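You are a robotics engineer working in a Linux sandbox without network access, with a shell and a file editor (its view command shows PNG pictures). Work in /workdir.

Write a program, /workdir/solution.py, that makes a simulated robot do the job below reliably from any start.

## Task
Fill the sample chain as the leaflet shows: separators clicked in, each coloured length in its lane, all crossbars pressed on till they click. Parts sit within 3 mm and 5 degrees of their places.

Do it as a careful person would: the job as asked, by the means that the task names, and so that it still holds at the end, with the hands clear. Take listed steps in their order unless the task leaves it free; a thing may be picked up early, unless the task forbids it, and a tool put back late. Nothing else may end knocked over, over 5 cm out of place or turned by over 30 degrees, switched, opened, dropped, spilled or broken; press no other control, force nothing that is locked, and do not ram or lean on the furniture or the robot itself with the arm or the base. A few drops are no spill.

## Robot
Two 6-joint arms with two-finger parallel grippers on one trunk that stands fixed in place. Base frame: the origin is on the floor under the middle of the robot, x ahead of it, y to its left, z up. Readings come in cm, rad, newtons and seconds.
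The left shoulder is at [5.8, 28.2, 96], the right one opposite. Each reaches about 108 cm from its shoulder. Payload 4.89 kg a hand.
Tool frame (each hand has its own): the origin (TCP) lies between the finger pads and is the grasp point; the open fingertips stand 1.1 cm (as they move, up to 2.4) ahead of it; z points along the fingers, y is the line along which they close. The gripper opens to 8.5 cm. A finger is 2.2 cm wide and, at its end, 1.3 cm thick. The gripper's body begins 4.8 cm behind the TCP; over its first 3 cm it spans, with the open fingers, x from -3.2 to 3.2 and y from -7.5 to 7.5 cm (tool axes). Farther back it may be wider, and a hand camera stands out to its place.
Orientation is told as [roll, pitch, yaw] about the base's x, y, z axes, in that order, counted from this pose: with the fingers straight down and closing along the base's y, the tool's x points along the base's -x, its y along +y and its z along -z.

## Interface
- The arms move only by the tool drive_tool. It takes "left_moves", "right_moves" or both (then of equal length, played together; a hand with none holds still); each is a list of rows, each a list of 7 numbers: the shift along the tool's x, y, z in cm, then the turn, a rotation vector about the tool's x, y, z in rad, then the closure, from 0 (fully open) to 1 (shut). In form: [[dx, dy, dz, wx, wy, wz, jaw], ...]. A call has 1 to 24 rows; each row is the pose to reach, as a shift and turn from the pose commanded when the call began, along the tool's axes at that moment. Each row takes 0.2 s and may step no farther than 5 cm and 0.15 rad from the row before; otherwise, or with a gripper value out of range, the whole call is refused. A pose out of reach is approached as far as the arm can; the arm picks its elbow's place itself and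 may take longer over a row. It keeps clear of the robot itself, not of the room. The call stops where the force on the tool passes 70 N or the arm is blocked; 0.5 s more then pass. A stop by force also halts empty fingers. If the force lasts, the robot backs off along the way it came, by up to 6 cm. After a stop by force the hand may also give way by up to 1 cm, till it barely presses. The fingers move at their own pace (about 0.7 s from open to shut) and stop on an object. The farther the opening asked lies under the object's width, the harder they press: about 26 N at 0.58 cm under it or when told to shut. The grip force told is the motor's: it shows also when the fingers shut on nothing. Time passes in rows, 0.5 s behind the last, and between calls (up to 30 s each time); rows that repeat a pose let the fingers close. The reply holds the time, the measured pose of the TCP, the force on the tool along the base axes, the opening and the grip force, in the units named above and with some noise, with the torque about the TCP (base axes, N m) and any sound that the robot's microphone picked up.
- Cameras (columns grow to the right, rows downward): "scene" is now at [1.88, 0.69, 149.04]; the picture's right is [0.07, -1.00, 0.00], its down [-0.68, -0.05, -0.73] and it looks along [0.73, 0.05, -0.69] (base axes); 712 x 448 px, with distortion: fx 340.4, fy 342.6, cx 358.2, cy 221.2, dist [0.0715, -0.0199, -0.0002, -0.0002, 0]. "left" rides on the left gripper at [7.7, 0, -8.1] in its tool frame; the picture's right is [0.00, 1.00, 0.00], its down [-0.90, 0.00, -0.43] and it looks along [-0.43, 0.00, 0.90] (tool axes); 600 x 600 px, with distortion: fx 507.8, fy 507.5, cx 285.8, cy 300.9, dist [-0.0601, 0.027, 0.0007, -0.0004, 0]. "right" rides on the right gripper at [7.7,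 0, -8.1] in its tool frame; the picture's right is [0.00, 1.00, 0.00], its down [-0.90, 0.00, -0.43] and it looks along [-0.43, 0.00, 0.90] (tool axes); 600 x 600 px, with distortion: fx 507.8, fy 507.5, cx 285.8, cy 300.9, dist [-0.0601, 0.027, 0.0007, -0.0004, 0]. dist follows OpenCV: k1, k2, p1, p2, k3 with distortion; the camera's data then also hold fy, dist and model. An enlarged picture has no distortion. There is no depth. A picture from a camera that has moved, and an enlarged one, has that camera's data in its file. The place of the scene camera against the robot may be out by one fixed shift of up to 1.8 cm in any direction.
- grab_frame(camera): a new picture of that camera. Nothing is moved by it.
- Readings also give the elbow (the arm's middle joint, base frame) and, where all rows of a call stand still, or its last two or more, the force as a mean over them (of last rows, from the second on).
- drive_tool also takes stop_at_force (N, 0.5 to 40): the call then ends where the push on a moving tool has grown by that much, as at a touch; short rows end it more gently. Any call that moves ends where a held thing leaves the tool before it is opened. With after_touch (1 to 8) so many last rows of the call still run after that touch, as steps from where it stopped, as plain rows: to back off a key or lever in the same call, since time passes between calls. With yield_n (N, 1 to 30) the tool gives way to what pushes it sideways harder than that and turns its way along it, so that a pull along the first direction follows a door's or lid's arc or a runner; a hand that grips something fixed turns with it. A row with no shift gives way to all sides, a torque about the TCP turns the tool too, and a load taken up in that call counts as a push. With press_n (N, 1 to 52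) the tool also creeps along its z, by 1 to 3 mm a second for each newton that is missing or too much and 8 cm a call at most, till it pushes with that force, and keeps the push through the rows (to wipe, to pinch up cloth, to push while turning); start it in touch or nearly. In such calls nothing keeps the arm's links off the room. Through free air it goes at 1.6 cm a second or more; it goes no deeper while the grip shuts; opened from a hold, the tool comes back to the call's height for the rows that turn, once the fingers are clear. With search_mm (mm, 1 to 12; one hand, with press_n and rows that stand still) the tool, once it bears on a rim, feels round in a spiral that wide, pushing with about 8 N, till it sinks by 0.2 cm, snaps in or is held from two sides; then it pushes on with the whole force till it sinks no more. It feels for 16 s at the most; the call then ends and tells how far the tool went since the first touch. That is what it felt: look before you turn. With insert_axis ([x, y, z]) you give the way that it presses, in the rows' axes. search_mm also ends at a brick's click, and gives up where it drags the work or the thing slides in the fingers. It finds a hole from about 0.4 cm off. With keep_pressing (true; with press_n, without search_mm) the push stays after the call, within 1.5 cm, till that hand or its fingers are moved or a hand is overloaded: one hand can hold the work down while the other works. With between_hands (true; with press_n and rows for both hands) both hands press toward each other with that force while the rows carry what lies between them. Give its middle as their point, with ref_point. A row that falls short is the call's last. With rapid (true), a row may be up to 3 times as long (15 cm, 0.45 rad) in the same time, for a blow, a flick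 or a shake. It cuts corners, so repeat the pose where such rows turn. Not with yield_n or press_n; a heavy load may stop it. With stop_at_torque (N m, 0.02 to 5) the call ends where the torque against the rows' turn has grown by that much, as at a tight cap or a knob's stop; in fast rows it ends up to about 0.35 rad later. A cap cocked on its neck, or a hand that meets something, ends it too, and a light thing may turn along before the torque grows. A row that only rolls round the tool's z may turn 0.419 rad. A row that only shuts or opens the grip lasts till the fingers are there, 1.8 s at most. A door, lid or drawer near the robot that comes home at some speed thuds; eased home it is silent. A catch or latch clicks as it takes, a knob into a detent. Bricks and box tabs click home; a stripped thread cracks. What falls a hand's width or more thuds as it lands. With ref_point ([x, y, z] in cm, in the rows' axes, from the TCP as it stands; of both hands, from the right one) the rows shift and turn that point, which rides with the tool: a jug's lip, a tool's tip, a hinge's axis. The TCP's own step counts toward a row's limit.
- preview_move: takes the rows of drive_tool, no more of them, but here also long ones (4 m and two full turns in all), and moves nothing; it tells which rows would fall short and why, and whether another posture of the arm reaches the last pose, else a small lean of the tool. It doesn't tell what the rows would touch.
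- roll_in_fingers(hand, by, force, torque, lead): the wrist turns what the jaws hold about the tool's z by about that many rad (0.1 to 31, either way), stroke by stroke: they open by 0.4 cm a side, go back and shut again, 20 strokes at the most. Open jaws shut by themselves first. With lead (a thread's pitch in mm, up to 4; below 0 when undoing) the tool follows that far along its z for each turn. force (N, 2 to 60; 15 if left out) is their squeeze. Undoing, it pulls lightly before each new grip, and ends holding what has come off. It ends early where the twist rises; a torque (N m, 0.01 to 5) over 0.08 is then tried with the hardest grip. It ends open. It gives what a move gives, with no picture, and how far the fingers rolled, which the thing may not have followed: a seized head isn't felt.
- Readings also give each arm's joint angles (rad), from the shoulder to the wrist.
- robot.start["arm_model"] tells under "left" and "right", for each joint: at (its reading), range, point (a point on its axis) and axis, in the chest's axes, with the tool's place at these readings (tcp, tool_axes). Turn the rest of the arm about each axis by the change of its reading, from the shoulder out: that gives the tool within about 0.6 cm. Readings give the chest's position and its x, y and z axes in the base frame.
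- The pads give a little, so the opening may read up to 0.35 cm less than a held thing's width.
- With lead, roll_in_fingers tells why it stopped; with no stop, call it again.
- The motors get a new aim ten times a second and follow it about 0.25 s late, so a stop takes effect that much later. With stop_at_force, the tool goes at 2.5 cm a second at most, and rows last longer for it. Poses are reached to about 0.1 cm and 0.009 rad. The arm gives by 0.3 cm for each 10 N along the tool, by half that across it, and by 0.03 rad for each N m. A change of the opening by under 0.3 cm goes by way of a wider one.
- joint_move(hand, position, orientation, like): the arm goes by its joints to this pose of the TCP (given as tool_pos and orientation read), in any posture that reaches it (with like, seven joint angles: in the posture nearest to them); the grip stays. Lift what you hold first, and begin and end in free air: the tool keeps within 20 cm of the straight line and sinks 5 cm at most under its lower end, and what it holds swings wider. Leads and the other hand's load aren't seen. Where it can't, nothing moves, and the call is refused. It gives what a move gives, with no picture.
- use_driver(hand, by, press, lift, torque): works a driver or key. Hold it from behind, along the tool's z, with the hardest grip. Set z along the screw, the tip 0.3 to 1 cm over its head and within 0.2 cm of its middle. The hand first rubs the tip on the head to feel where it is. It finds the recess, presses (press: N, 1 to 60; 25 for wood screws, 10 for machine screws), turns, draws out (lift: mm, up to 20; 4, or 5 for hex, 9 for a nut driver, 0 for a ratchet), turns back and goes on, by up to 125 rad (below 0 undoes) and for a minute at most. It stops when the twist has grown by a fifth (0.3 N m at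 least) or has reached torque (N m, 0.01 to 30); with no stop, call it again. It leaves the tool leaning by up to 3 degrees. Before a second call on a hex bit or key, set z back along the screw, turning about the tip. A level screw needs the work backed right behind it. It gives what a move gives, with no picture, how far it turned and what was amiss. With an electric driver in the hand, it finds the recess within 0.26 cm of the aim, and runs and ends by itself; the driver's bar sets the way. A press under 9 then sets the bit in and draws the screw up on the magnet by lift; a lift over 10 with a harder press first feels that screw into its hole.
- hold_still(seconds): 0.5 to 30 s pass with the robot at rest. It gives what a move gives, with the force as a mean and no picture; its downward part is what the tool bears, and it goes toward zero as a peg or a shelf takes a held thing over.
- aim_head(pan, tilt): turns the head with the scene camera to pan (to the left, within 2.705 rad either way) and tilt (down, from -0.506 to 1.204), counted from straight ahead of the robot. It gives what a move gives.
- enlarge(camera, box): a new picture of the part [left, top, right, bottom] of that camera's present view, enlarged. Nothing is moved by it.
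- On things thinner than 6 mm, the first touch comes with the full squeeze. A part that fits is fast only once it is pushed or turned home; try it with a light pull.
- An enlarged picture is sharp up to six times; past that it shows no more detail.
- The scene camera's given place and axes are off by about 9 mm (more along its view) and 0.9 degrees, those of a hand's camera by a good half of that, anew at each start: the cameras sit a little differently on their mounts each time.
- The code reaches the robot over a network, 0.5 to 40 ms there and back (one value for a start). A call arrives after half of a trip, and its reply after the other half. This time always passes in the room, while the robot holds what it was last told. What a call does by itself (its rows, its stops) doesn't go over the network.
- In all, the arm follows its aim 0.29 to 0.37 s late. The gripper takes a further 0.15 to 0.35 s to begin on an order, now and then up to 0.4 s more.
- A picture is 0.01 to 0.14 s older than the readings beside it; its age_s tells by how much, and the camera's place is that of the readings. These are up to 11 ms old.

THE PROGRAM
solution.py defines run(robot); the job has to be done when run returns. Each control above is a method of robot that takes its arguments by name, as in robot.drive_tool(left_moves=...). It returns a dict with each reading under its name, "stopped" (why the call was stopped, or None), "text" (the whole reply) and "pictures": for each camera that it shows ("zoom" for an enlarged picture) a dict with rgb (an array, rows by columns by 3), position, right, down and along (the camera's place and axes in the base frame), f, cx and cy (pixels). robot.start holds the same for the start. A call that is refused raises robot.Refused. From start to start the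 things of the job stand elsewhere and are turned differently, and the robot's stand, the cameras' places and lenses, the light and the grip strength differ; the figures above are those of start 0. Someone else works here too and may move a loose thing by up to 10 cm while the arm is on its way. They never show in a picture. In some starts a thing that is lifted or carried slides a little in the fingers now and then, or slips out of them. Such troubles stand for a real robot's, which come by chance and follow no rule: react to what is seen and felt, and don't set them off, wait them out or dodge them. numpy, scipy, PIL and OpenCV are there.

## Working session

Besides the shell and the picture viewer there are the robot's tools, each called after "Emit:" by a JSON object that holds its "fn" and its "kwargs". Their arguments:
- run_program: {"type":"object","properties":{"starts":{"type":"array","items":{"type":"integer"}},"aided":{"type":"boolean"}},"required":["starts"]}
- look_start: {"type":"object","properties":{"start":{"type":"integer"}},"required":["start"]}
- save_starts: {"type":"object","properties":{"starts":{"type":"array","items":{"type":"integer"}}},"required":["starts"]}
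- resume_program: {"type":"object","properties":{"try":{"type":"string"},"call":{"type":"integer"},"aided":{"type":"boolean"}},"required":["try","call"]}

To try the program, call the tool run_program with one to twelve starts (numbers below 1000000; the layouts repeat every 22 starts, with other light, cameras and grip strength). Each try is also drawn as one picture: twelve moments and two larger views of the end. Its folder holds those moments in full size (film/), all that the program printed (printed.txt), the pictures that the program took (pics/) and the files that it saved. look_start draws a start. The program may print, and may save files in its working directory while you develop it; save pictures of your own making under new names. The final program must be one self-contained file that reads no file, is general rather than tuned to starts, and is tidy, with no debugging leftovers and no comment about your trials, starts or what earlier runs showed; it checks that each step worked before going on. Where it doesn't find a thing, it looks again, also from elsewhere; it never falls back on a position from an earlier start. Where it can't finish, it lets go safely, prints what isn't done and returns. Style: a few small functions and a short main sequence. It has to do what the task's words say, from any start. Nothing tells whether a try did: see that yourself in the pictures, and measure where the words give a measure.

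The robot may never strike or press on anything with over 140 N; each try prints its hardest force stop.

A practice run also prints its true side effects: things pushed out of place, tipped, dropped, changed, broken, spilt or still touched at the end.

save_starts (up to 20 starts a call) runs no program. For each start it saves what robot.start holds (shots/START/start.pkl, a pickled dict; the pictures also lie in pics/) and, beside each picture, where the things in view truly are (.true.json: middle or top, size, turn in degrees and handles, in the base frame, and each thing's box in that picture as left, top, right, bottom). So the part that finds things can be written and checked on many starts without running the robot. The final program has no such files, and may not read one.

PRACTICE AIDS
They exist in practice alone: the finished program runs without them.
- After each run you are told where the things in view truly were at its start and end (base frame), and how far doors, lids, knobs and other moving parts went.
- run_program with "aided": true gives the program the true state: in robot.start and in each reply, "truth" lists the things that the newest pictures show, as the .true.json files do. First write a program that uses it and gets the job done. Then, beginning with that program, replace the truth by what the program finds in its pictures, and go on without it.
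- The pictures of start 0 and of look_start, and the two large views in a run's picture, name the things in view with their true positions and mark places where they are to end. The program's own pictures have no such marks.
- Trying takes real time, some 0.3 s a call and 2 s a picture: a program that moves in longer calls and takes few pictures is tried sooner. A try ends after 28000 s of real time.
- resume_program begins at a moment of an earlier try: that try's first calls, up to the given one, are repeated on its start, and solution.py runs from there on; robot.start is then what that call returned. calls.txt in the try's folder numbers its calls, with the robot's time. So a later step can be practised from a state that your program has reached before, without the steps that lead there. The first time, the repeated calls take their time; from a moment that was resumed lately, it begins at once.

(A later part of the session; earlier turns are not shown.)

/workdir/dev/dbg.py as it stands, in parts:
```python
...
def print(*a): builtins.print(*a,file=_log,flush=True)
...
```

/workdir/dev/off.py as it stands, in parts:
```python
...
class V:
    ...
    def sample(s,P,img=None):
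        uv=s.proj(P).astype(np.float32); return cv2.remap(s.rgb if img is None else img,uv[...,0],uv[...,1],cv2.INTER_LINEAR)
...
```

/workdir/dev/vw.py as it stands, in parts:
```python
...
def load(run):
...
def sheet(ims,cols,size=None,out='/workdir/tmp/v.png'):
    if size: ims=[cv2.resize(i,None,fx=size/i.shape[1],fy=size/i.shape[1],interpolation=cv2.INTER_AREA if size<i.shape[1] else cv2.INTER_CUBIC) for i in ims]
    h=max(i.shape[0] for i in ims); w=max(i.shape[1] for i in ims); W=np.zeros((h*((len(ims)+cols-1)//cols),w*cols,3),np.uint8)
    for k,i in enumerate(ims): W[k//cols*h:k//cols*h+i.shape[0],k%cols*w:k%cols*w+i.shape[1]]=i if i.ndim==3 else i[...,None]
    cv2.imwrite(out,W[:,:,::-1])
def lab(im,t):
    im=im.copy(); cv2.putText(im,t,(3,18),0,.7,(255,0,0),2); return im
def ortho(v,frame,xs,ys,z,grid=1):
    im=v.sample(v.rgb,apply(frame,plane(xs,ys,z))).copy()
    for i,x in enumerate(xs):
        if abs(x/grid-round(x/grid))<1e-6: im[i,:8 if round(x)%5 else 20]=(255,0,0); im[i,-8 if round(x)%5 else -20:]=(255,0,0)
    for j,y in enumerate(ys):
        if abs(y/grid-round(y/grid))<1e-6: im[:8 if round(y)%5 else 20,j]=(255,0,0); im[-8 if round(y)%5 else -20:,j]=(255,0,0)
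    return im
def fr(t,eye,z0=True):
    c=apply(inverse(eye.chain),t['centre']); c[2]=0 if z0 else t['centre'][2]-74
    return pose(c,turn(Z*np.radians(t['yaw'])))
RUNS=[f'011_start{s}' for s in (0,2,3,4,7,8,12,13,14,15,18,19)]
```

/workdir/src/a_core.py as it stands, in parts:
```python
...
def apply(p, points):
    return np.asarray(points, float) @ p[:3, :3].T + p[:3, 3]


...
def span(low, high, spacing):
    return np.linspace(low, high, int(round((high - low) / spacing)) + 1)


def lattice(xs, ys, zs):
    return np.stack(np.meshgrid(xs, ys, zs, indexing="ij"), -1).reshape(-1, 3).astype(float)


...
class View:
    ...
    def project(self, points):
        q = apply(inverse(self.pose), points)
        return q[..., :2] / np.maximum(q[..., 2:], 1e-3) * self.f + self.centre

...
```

View /workdir/tmp/v.png

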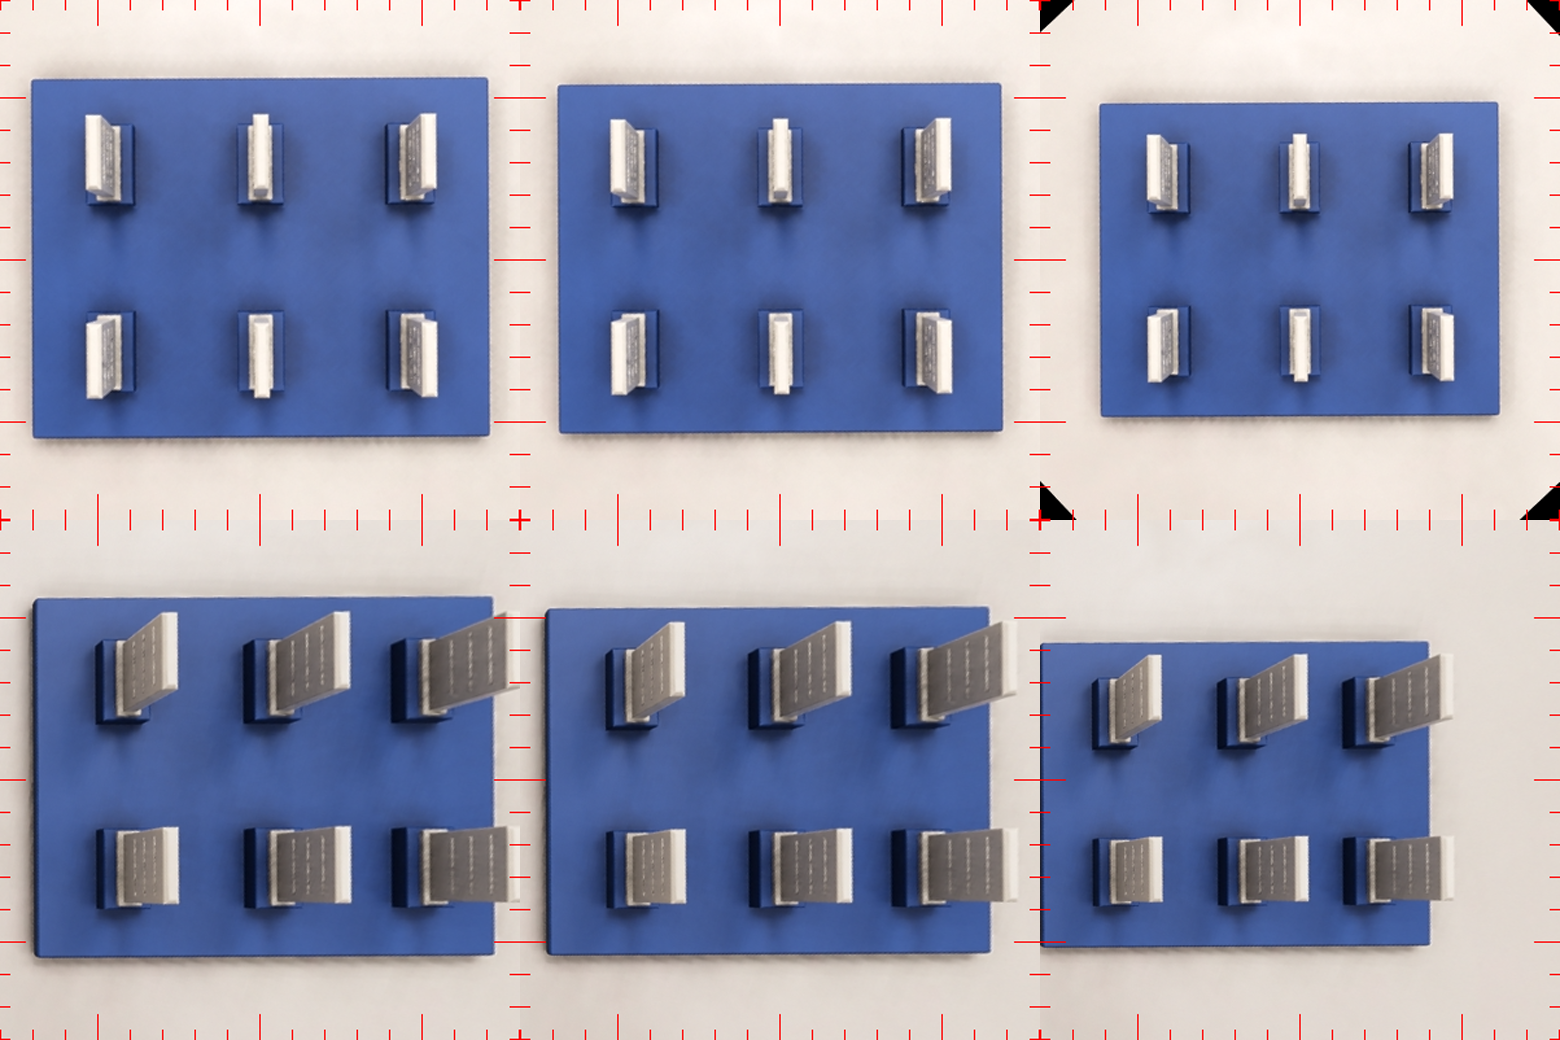

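```bash
cd /workdir && cat > tmp/a.py <<'E'
exec(open('/workdir/dev/vw.py').read())
ims=[]
d,e=load('011_start15')
T=d['truth'][0]
st=dict(centre=[80.0,-25.0,74.9],yaw=-90)
f=fr(st,e['right'])
for k in d:
    if k.startswith('bar'):
        v=d[k]; uv=v.project(f[:3,3])
        if (abs(uv-300)<300).all(): ims+=[lab(ortho(v,f,span(-8,8,.04),span(-8,8,.04),z),k+str(z)) for z in (0.4,1.8)]
d,e=load('011_start8')
T=d['truth'][0]
c=np.mean([t['centre'] for t in T if 'sample' in t['name']],0)
f=fr(dict(centre=c,yaw=-104),e['left'])
ims=ims[:6]
sheet(ims,3,520)
sheet([lab(ortho(d[k],f,span(-19,19,.05),span(-9,9,.05),z),k+str(z)) for k in ('green_0','blue_1') for z in (0.4,1.8)],4,out='/workdir/tmp/v2.png')
E
python3 tmp/a.py
```

```text
(no output)
```

View /workdir/tmp/v.png

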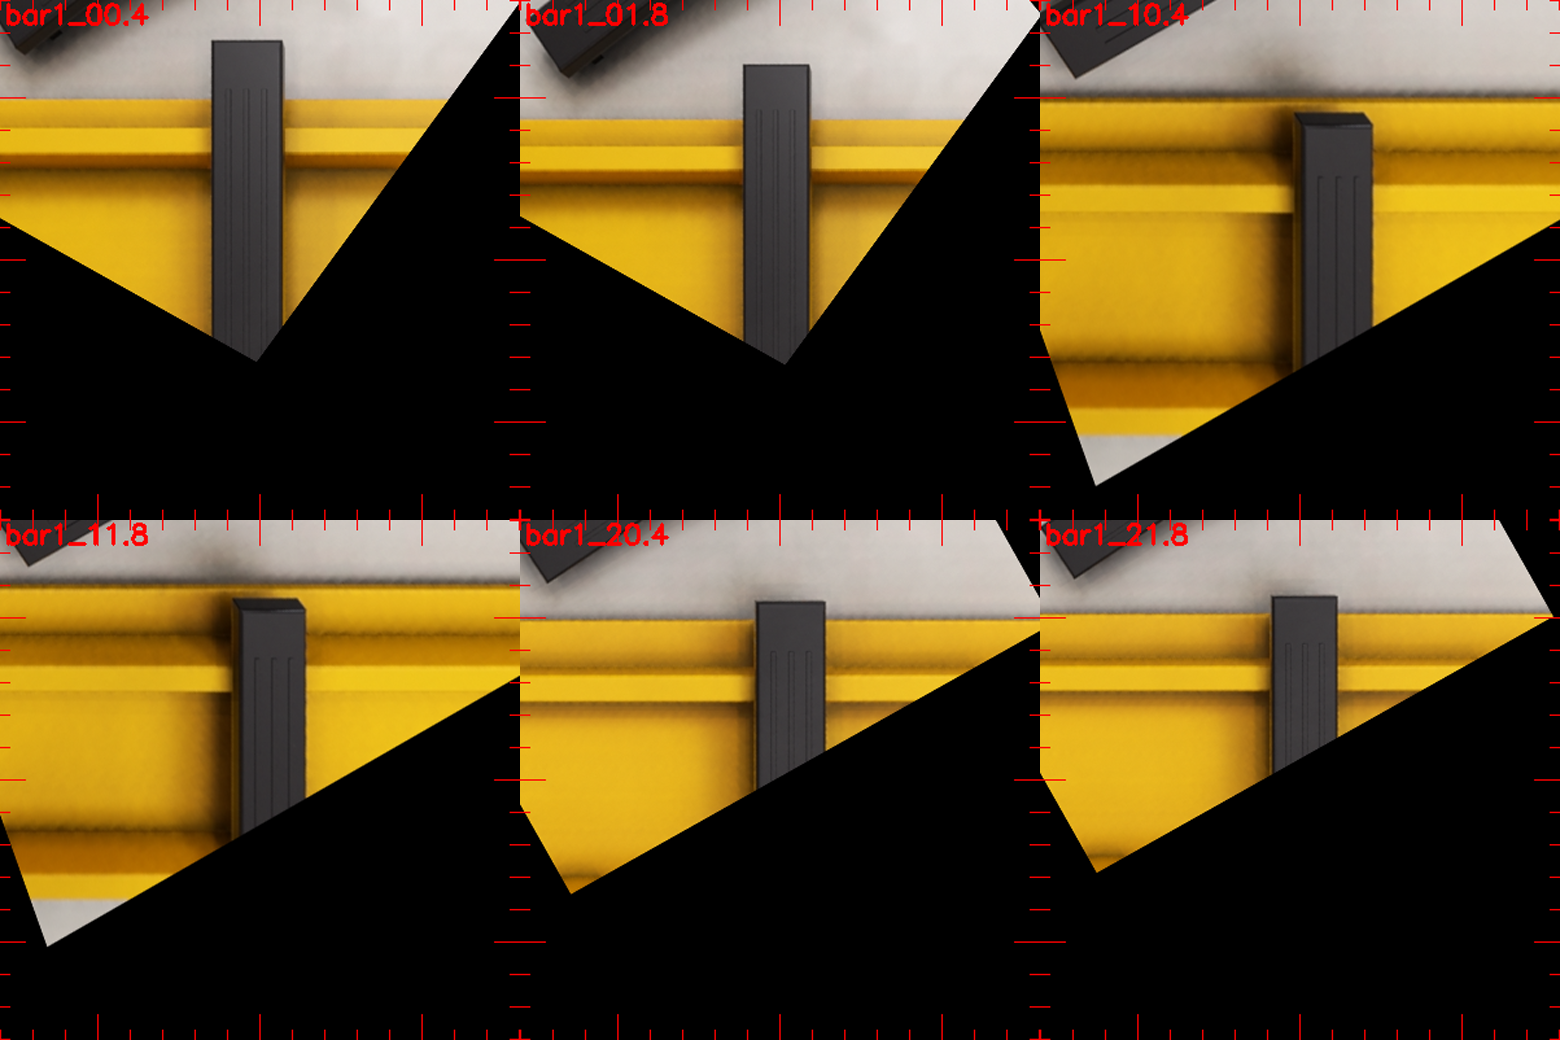

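View /workdir/tmp/v2.png

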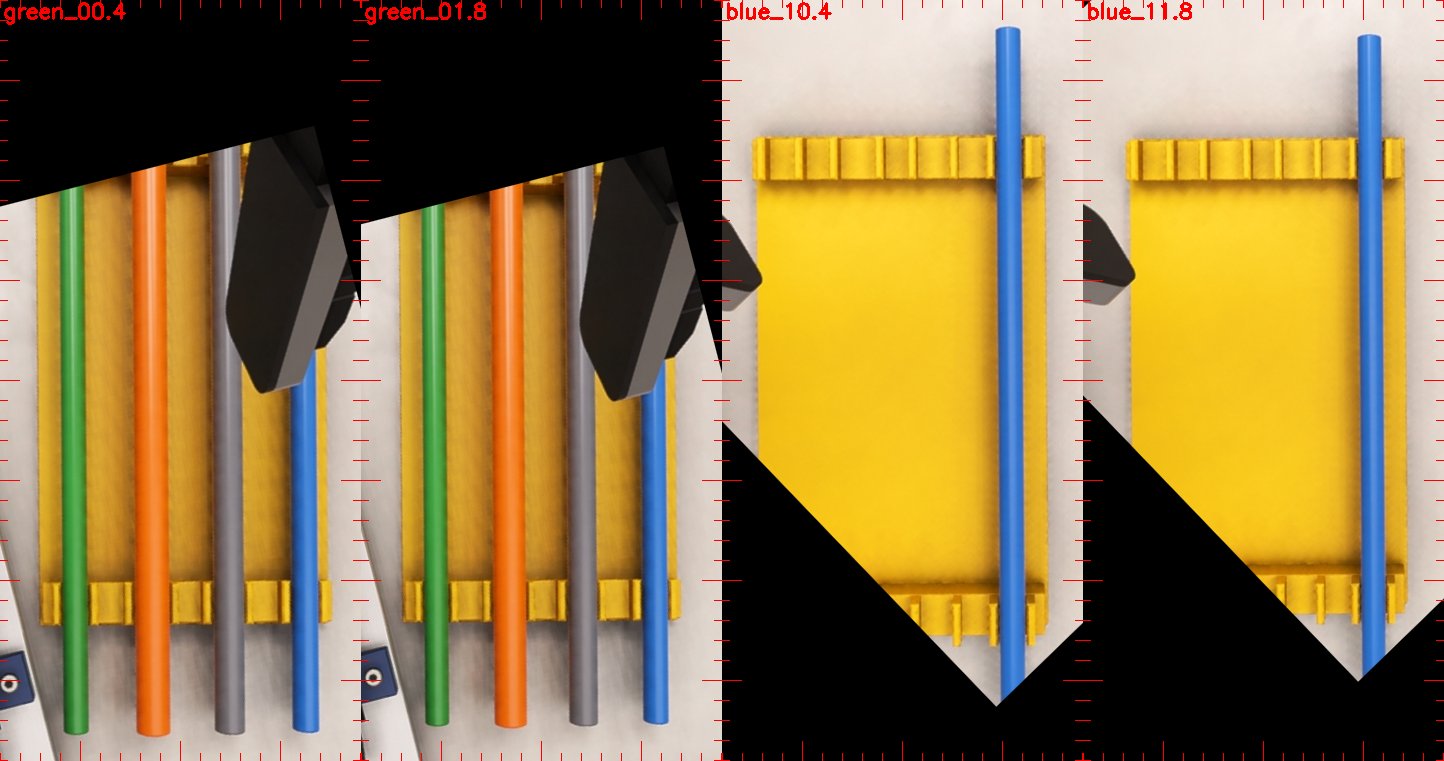

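```bash
cd /workdir && cat > tmp/a.py <<'E'
exec(open('/workdir/dev/vw.py').read())
ims=[]
for r in RUNS:
    d,e=load(r)
    ims.append(lab(ortho(d['o_cab'],np.eye(4),span(60,-25,.2),span(50,-50,.2),0,5),r[9:]+' %.0f %.0f'%tuple(e['left'].chain[:2,3])))
sheet(ims,4,400)
E
python3 tmp/a.py
```

```text
Traceback (most recent call last):
  File "/workdir/tmp/a.py", line 5, in <module>
    ims.append(lab(ortho(d['o_cab'],np.eye(4),span(60,-25,.2),span(50,-50,.2),0,5),r[9:]+' %.0f %.0f'%tuple(e['left'].chain[:2,3])))
                                              ~~~~^^^^^^^^^^^
  File "<string>", line 74, in span
ValueError: Number of samples, -424, must be non-negative.
```

View /workdir/tmp/v.png

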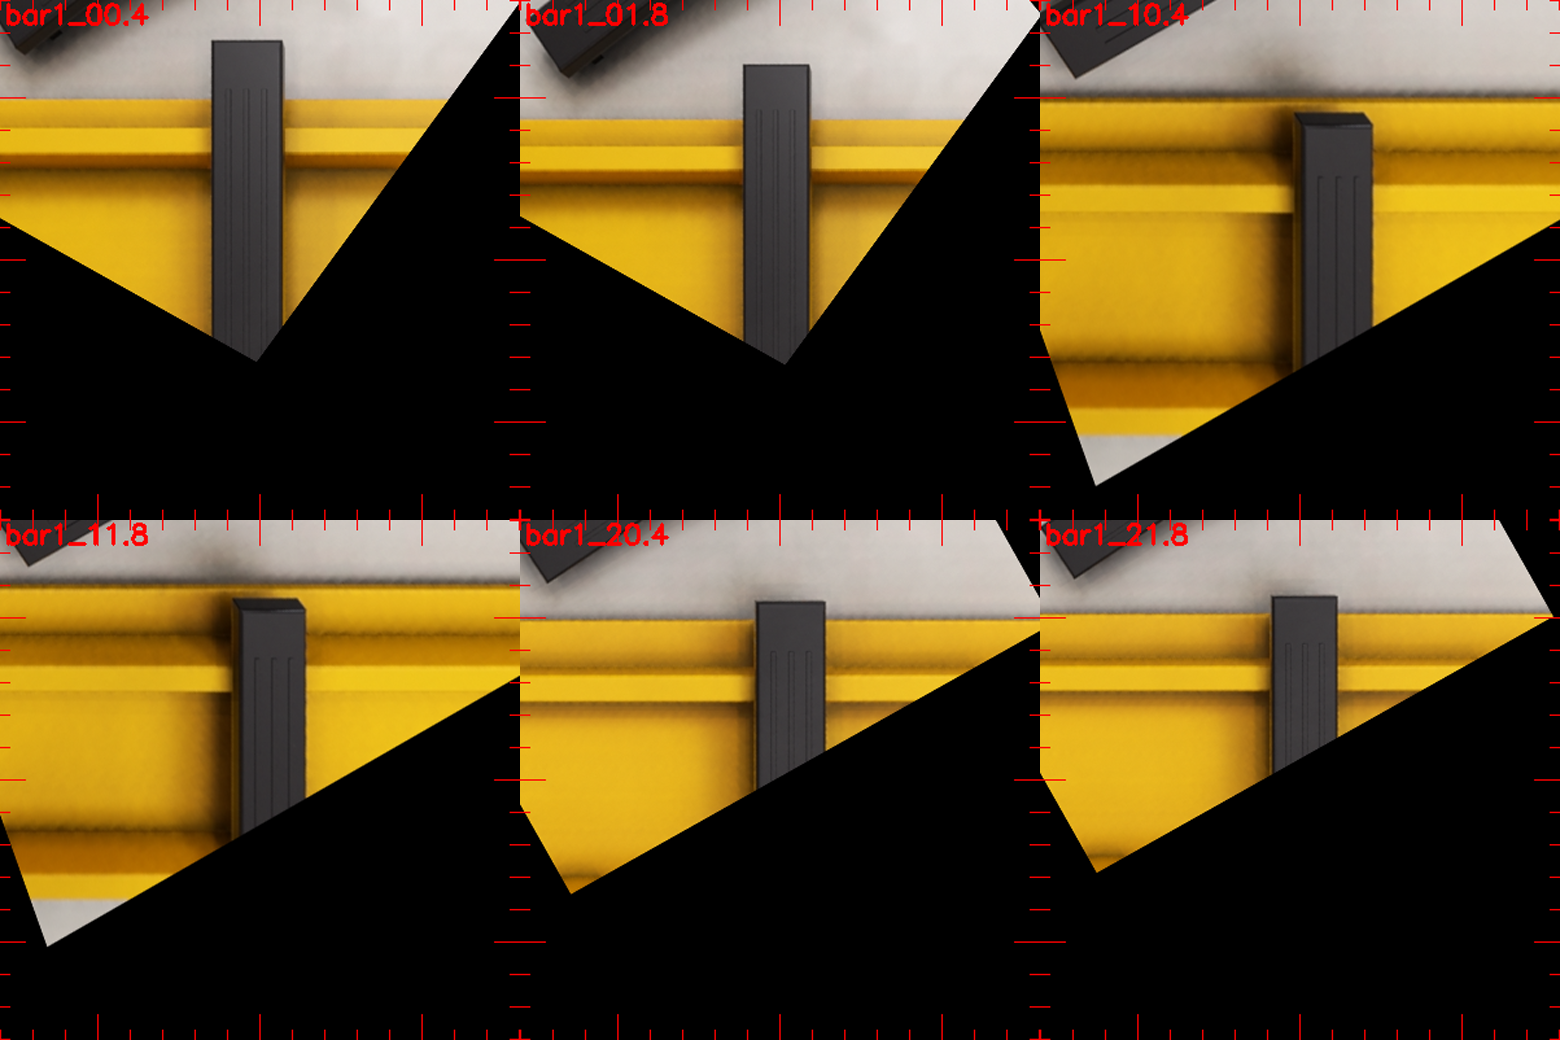

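```bash
cd /workdir && sed -i 's/span(60,-25,.2),span(50,-50,.2)/span(-25,60,.2)[::-1],span(-50,50,.2)[::-1]/' tmp/a.py && python3 tmp/a.py && echo ok
```

```text
ok
```

View /workdir/tmp/v.png

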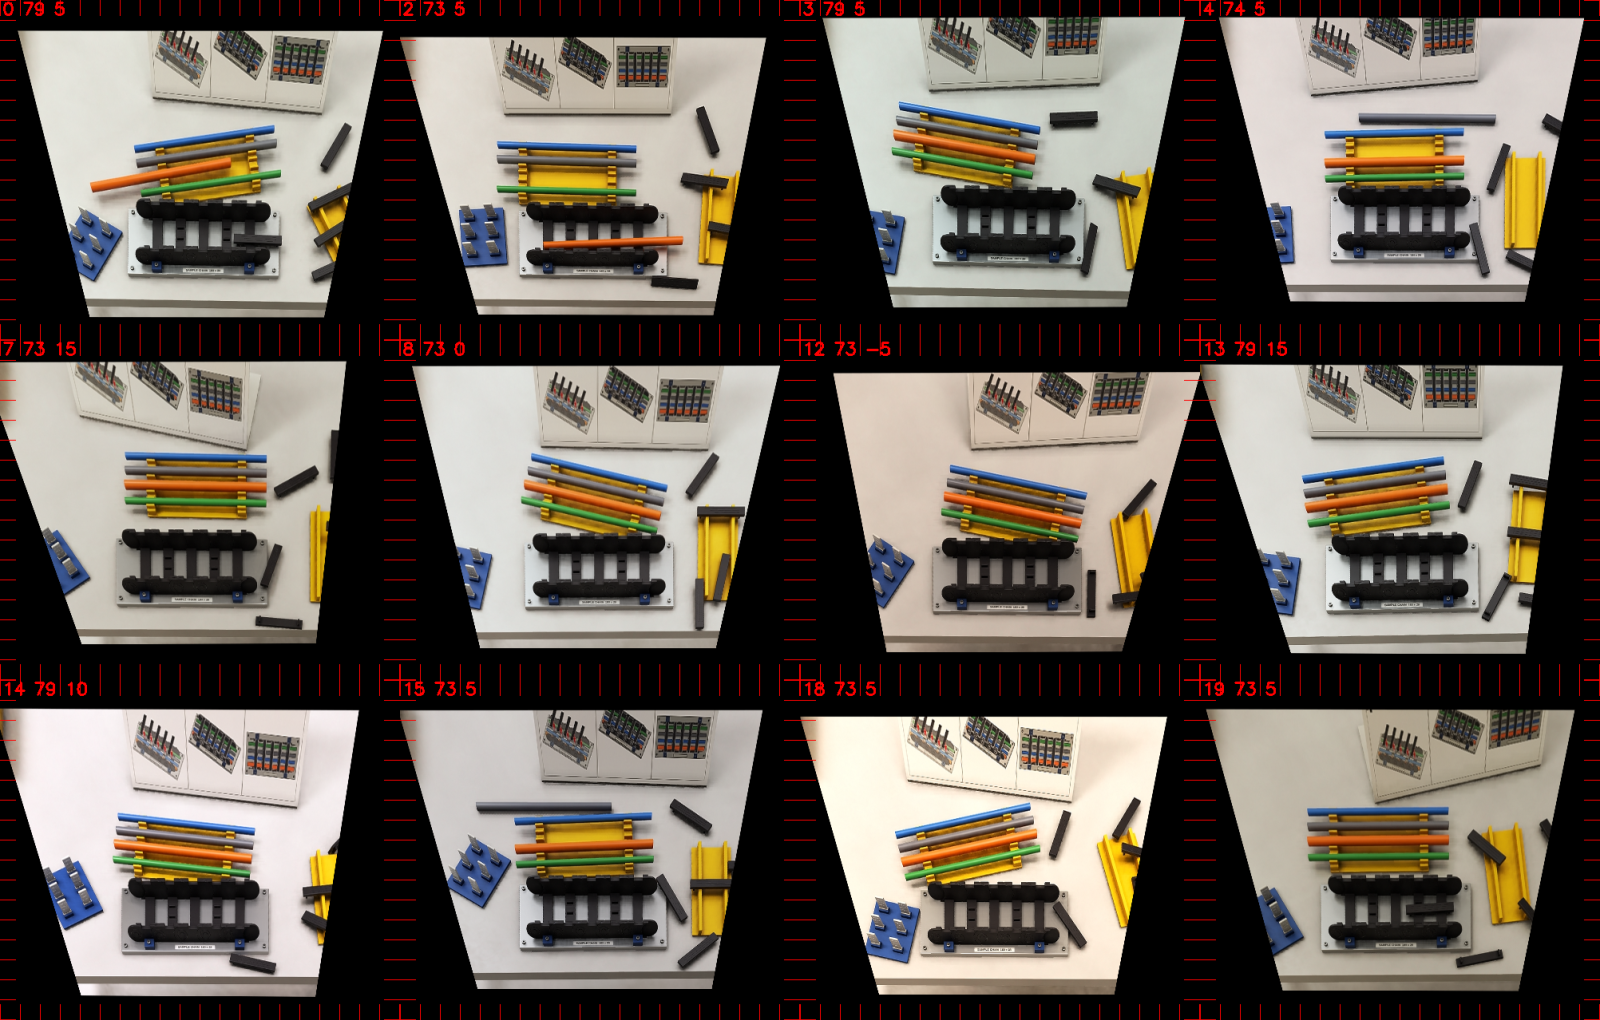

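```bash
cd /workdir && cat dev/e12.py | cut -c1-260; ls runs
```

```text
def run(robot):
    job=resumed(robot); a=job.right; l=job.left
    l.move(shifted(l.pose,Z*8)); job.park(l)
    for link in (-11.2,-5.6):
        for x in (5.4,-5.4):
            c=np.array([x,link,4.8]); t=a.camera_on(c,15,np.pi if x>0 else 0,-.3); 
            t=a.camera_on(c,16,np.pi/2,0.3); a.move(shifted(t,Z*4),t,t); a.look(c+lattice([-2,2],[-2,2],[0]))
    a.jaw=1.
    for link in (-11.2,):
      for x,F in ((0,8),(0,15),(0,30),(4,20),(-4,20)):
        t=pose([x,link,5+2.4],FINGERS_DOWN); a.move(shifted(t,Z*3),shifted(t,Z*.5)); a.drive([a.pose]*10,press_n=F); show(a,f'press {x} {F}'); a.move(shifted(t,Z*3))
        print([t for t in truth(robot,a,'crossbar',a.name) if abs(t[0][1]-link)<2])
002_start1
003_start0
004_start2
005_start16
006_start16
006_start2
006_start6
007_start16
008_start16
009_start16
010_start16
011_start0
011_start12
011_start13
011_start14
011_start15
011_start18
011_start19
011_start2
011_start3
011_start4
011_start7
011_start8
012_start16
013_start16
014_start16
015_start16
```

```bash
cd /workdir && cat > tmp/a.py <<'E'
exec(open('/workdir/dev/vw.py').read())
ims=[]
for r,sel in (('011_start2',(0,1,2,3,4)),('011_start18',(0,1,2,3,4)),('011_start0',(0,1,2,3,4))):
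    d,e=load(r)
    T=[t for t in d['truth'][0] if t['name']=='crossbar']
    for k,t in enumerate(T):
        if t['tilt']>50 or (abs(t['centre'][0]-e['right'].chain[0,3])<5 and abs(t['centre'][1]-e['right'].chain[1,3])<17):
            for j in range(3): ims.append(lab(d[f'bar{k}_{j}'].rgb,f"{r[9:]} {t['tilt']}"))
sheet(ims,6,266)
sheet(ims,3,400,out='/workdir/tmp/v.png')
E
python3 tmp/a.py && echo ok
```

```text
ok
```

View /workdir/tmp/v.png

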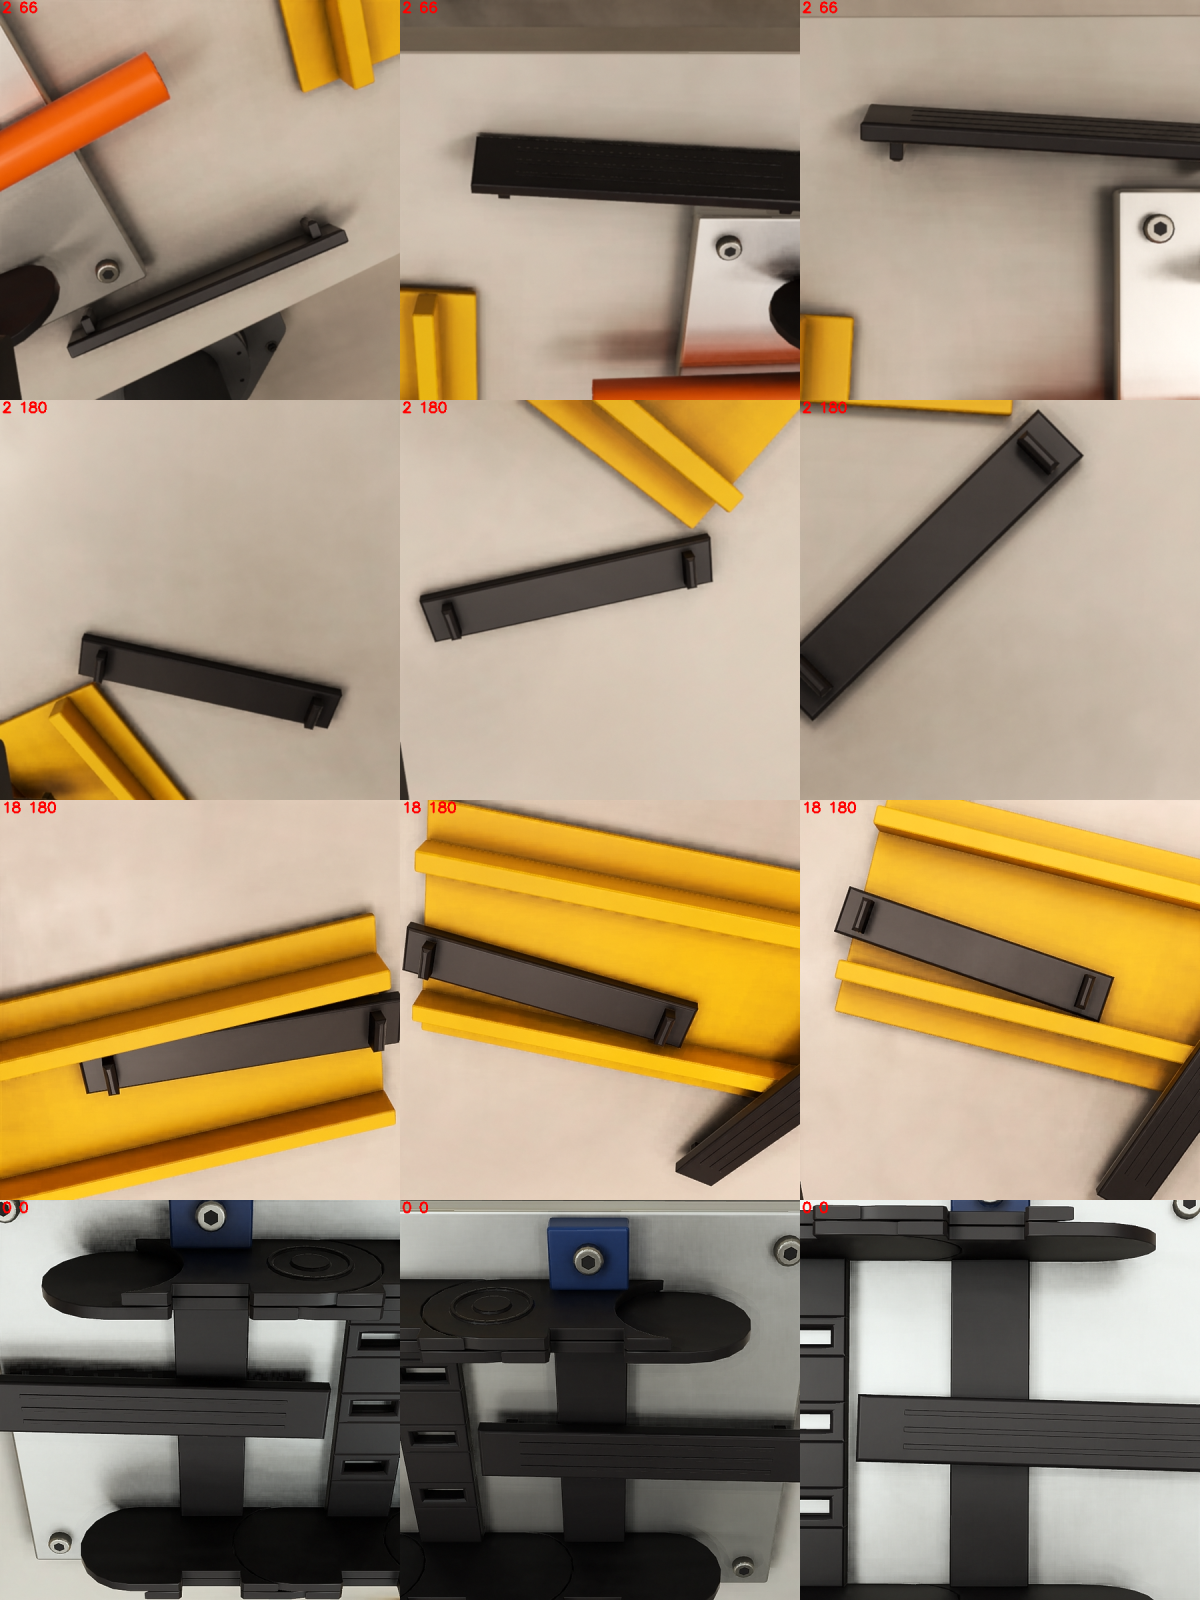

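```bash
cd /workdir && grep -l -i "taker\|give" dev/e*.py; cat dev/e11.py | cut -c1-300; cat runs/014_start16/log.txt | cut -c1-200 | tail -40
```

```text
dev/e11.py
def run(robot):
    job=resumed(robot); a=job.right; l=job.left
    l.move(shifted(l.pose,Z*5)); job.park(l)
    def grip_at(off,tl,flip,depth=.62,turned=0):
        ax=turn(X*turned)@turn(Y*tl)@turn(Z*flip)@FINGERS_DOWN
        back=2.42+(1.1*abs(np.sin(tl))-depth+.3)/np.cos(tl)
        return pose(np.array([off,0,-.3])-back*ax[:,2],ax)
    def pick(c,yaw,grip):
        b=inverse(a.eye.chain)@pose([*c,73.87+1.3],turn(Z*np.radians((yaw+180)%180-90))); g=b@grip; print('posture',a.posture(g))
        a.jaw=1-3.0/8.5; a.move(shifted(g,Z*12),shifted(g,Z*1.5)); a.move(g,stop_at_force=6); a.settle(g); a.jaw=1.; a.move(a.pose,a.pose,a.pose); show(a,'shut')
        grip=inverse(b)@a.pose; grip[1,3]=0; a.move(shifted(g,Z*8)); return grip
    def seat(a,grip,link,off,F=20):
        t=pose([off[0],link+off[1],5.0])@grip
        a.move(shifted(t,Z*6),shifted(t,Z*2)); a.look(); a.move(shifted(t,Z*1.0)); a.settle(shifted(t,Z*1.0))
        a.drive([a.pose]*4,press_n=F,search_mm=4,insert_axis=(a.pose[:3,:3].T@-Z).tolist()); show(a,'search'); print('  rel',(a.pose@inverse(grip))[:3,3]-[0,link,5],a.reply['stopped'])
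        a.jaw=1-3.0/8.5; a.move(a.pose,a.pose); a.move(shifted(t,Z*8)); a.look()
        print([t for t in truth(robot,a,'crossbar',a.name) if abs(t[0][1]-link)<2])
    seat(a,pick((64.2,-35.8),16,grip_at(0,0,0)),-11.2,(0,.25))
    seat(a,pick((64.6,-22.4),-148,grip_at(0,0,0)),-5.6,(.35,0))
    seat(a,pick((85.0,-41.6),-97,grip_at(0,-.55,0)),0,(.1,.1))
    grip=pick((98.7,-33.7),-20,grip_at(-3.2,-.6,0))
    B=pose([-3,-12,15],np.column_stack([-Z,-X,-Y])*[1,1,1]); 
    if np.linalg.det(B[:3,:3])<0: B[:3,1]*=-1
    G=B@grip; print('giver',G,a.posture(G))
    a.move(shifted(G,Z*3-Y*10),G); a.settle(G); show(a,'offer'); B=a.pose@inverse(grip)
    Rs=[B@grip_at(0.3,-.45,f,.9,np.pi) for f in (0,np.pi)]; print([l.posture(R) for R in Rs])
    R=min(Rs,key=lambda R:abs(l.posture(R)[1])); l.jaw=1-3.6/8.5
    l.move(R@pose([0,0,-18])+0,R@pose([0,0,-7])); show(l,'near'); l.look(); a.look(); robot.enlarge(camera='scene',box=[270,150,510,300])
    l.move(R@pose([0,0,-2.5])); show(l,'nearer'); l.move(R,stop_at_force=6); show(l,'at'); l.settle(R); l.jaw=1.; l.move(l.pose,l.pose,l.pose); show(l,'shut'); print(l.reply['text']); robot.enlarge(camera='scene',box=[270,150,510,300])
    grip=inverse(B)@l.pose; grip[1,3]=0
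    a.reply=l.reply; a.jaw=1-3.6/8.5; a.move(a.pose,a.pose); a.move(a.pose@pose([0,0,-6])); show(a,'gone'); job.park(a); l.reply=a.reply; l.look(); show(l,'holding')
    for f in (0,np.pi):
        t=pose([0,11.2,8],turn(Z*f)@turn(X*np.pi))@grip; print(l.posture(t),t[:3,2])
        if t[0,2]>0: break
    l.move(shifted(t,Z*5),t); show(l,'over'); l.look(); print(truth(robot,l,'crossbar','left'))
posture (np.float64(75.86544000262226), np.float64(1.46169498077303))
shut t 163.7 r [ 23.302 -38.406   3.296] z [ 0.201  0.531 -0.823] F [ 0.7 -0.5 -0.1] T [ 0.01 -0.03  0.  ] w 2.02 g 31.4  
giver [[  0.008   1.     -0.004  -3.   ]
 [  0.568  -0.002   0.823 -13.99 ]
 [  0.823  -0.009  -0.568  19.774]
 [  0.      0.      0.      1.   ]] (np.float64(55.50797723182028), np.float64(-1.4205830811586913))
offer t 174.8 r [ -3.009 -13.965  19.716] z [-0.006  0.824 -0.566] F [0.  0.9 0.6] T [ 0.   -0.03 -0.01] w 2.02 g 31.8  
[(np.float64(60.890526714302), np.float64(2.101907555100753)), (np.float64(60.890526714302), np.float64(-1.0396850984890402))]
near t 181.3 l [-3.106 -3.225 18.665] z [-0.001 -0.898 -0.44 ] F [-0.2  0.3 -0.3] T [ 0.02 -0.01 -0.02] w 3.61 g 0.0  
nearer t 182.6 l [-2.97  -7.386 16.805] z [ 0.007 -0.901 -0.434] F [ 0.3  0.4 -0.1] T [-0.01 -0.04 -0.01] w 3.61 g 0.1  
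at t 184.2 l [-2.983 -9.646 15.645] z [-0.002 -0.901 -0.434] F [-0.8 -0.3 -0.2] T [ 0.04 -0.02  0.03] w 3.61 g 0.0  
shut t 188.4 l [-3.023 -9.636 15.665] z [-0.005 -0.9   -0.436] F [-2.7  0.5  0. ] T [-0.03 -0.03  0.16] w 2.02 g 32.2  
time: 188.4
left_tool_pos: [70.59, -9.68, 89.69]
left_orientation: [0.002, -1.12, -1.573]
left_wrist_force: [-2.7, 0.5, 0.0]
left_mean force: [-1.29, 0.11, 0.21]
left_wrist_torque: [-0.03, -0.03, 0.16]
left_grip_width: 2.02
left_grip_force: 32.2
left_joint angles: [0.244, 0.881, 0.0, 1.459, 2.806, 0.508, -1.049]
left_elbow: [37.54, 33.14, 123.08]
right_tool_pos: [70.63, -13.91, 93.6]
right_orientation: [-0.016, 0.969, -1.58]
right_wrist_force: [2.6, -0.7, -1.3]
right_mean force: [1.23, -0.16, -0.39]
right_wrist_torque: [-0.01, -0.11, -0.29]
right_grip_width: 2.02
right_grip_force: 32.3
right_joint angles: [-0.082, 0.56, 0.0, 1.649, 2.077, 0.607, 1.419]
right_elbow: [28.2, -43.1, 131.85]
left joints allow a turn about the tool's z of: [1.92, -4.014]
chest position: [-0.02, -0.0, 96.0]
chest axes: [[1.0, 0.0, 0.0], [0.0, 1.0, 0.0], [0.0, 0.0, 1.0]]
head pan, tilt: [0.0, 0.759]
gone t 191.0 r [ -3.01  -19.005  23.166] z [-0.002  0.825 -0.565] F [-0.7 -0.2 -0.6] T [ 0.   -0.05  0.  ] w 3.55 g 0.0  
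holding t 195.1 l [-3.023 -9.636 15.655] z [-0.003 -0.9   -0.436] F [-0.3 -0.2  0. ] T [ 0.02 -0.03  0.  ] w 2.02 g 31.9  
(np.float64(54.11457342646741), np.float64(-2.876117797046069)) [ 0.434  0.005 -0.901]
over t 200.9 l [-0.623 11.221 10.445] z [ 0.437  0.004 -0.9  ] F [0.7 0.6 0.1] T [-0.01  0.02 -0.03] w 2.02 g 31.7  
[(array([ -0.122, -11.172,   4.5  ]), 90.0, 0), (array([ 18.98 , -28.383,   0.9  ]), -179.0, 66), (array([-0.057,  0.027,  4.4  ]), -90.0, 0), (array([ 0.407, 11.225,  8.7  ]), 90.0, 180), (array([ 0.
```

```bash
cd /workdir && cat > tmp/a.py <<'E'
exec(open('/workdir/dev/vw.py').read())
for r in RUNS:
    d,e=load(r)
    T=d['truth'][0]
    out=r[9:].rjust(2)
    v=d['o_cab']; w=np.percentile(v.rgb.reshape(-1,3),80,axis=0); out+=' W%s'%w.astype(int)
    for n in ('grey','blue','green','orange'):
        t=[t for t in T if n in t['name']][0]; f=fr(t,e['left'],False)
        for k in ('o_cab',n+'_0'):
            if k not in d or (n!='grey' and k!='o_cab'): continue
            v=d[k]; w=np.percentile(v.rgb.reshape(-1,3),80,axis=0)
            if k=='o_cab':
                # search lateral offset
                P=[v.sample(v.rgb,apply(f,lattice(span(-8,8,.5),[o-.2,o,o+.2],[0]))).astype(float) for o in span(-1.5,1.5,.25)]
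                key={'grey':lambda p:-np.abs(p/w-[.42,.42,.5]).sum(1).mean(),'blue':lambda p:(p[:,2]-p[:,0]).mean(),'green':lambda p:(p[:,1]-p[:,0]).mean(),'orange':lambda p:(p[:,0]-p[:,1]).mean()}[n]
                p=max(P,key=key)
            else: p=v.sample(v.rgb,apply(f,lattice(span(3,15,.5),[-.4,0,.4],[0]))).astype(float); out+=' w%s'%w.astype(int)
            out+=' %s%s'%(n[:2],(np.median(p,0)/w*100).astype(int))
    v=d['o_cab'];w=np.percentile(v.rgb.reshape(-1,3),80,axis=0)
    out+=' plate%s'%(np.median(v.sample(v.rgb,lattice(span(-4,4,1),[17,-17,8.4,2.8],[1])),0)/w*100).astype(int)
    print(out)
E
python3 tmp/a.py
```

```text
 0 W[219 217 207] gr[41 38 40] w[216 200 189] gr[53 56 60] bl[33 58 97] gr[40 79 41] or[95 40  7] plate[77 79 81]
 2 W[214 204 193] gr[57 59 62] w[218 191 173] gr[48 49 53] bl[29 55 96] gr[36 75 36] or[108  57  23] plate[52 35 31]
 3 W[204 207 198] gr[74 48  9] w[214 204 189] gr[50 53 59] bl[61 62 66] gr[55 47 15] or[48 16  0] plate[23 23 25]
 4 W[223 212 208] gr[22 22 22] w[196 198 199] gr[55 59 65] bl[16 19 23] gr[ 9 24  7] or[53 19  1] plate[69 74 76]
 7 W[206 200 189] gr[50 48 49] w[207 204 196] gr[51 52 56] bl[21 47 87] gr[31 74 33] or[98 42  5] plate[17 16 16]
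 8 W[220 219 215] gr[50 47 47] w[245 224 212] gr[57 60 66] bl[30 57 94] gr[37 78 37] or[94 40  8] plate[88 89 90]
12 W[214 196 181] gr[41 39 40] w[210 200 189] gr[46 47 51] bl[31 55 97] gr[35 75 35] or[100  43   8] plate[19 18 18]
13 W[215 212 204] gr[42 40 42] w[227 210 198] gr[55 58 63] bl[25 53 93] gr[33 76 36] or[95 42  7] plate[87 89 91]
14 W[244 235 236] gr[44 42 43] w[241 240 242] gr[48 50 53] bl[34 60 97] gr[39 77 41] or[97 44  9] plate[61 61 62]
15 W[204 196 194] gr[42 43 48] w[214 198 196] gr[53 59 64] bl[27 57 96] gr[35 77 38] or[99 47 14] plate[21 21 22]
18 W[255 246 227] gr[60 50 42] w[240 233 219] gr[55 55 58] bl[ 42  66 104] gr[48 84 47] or[99 65 34] plate[61 57 56]
19 W[189 179 164] gr[42 39 40] w[196 183 165] gr[47 50 55] bl[28 54 96] gr[32 72 32] or[101  44   9] plate[78 80 79]
```

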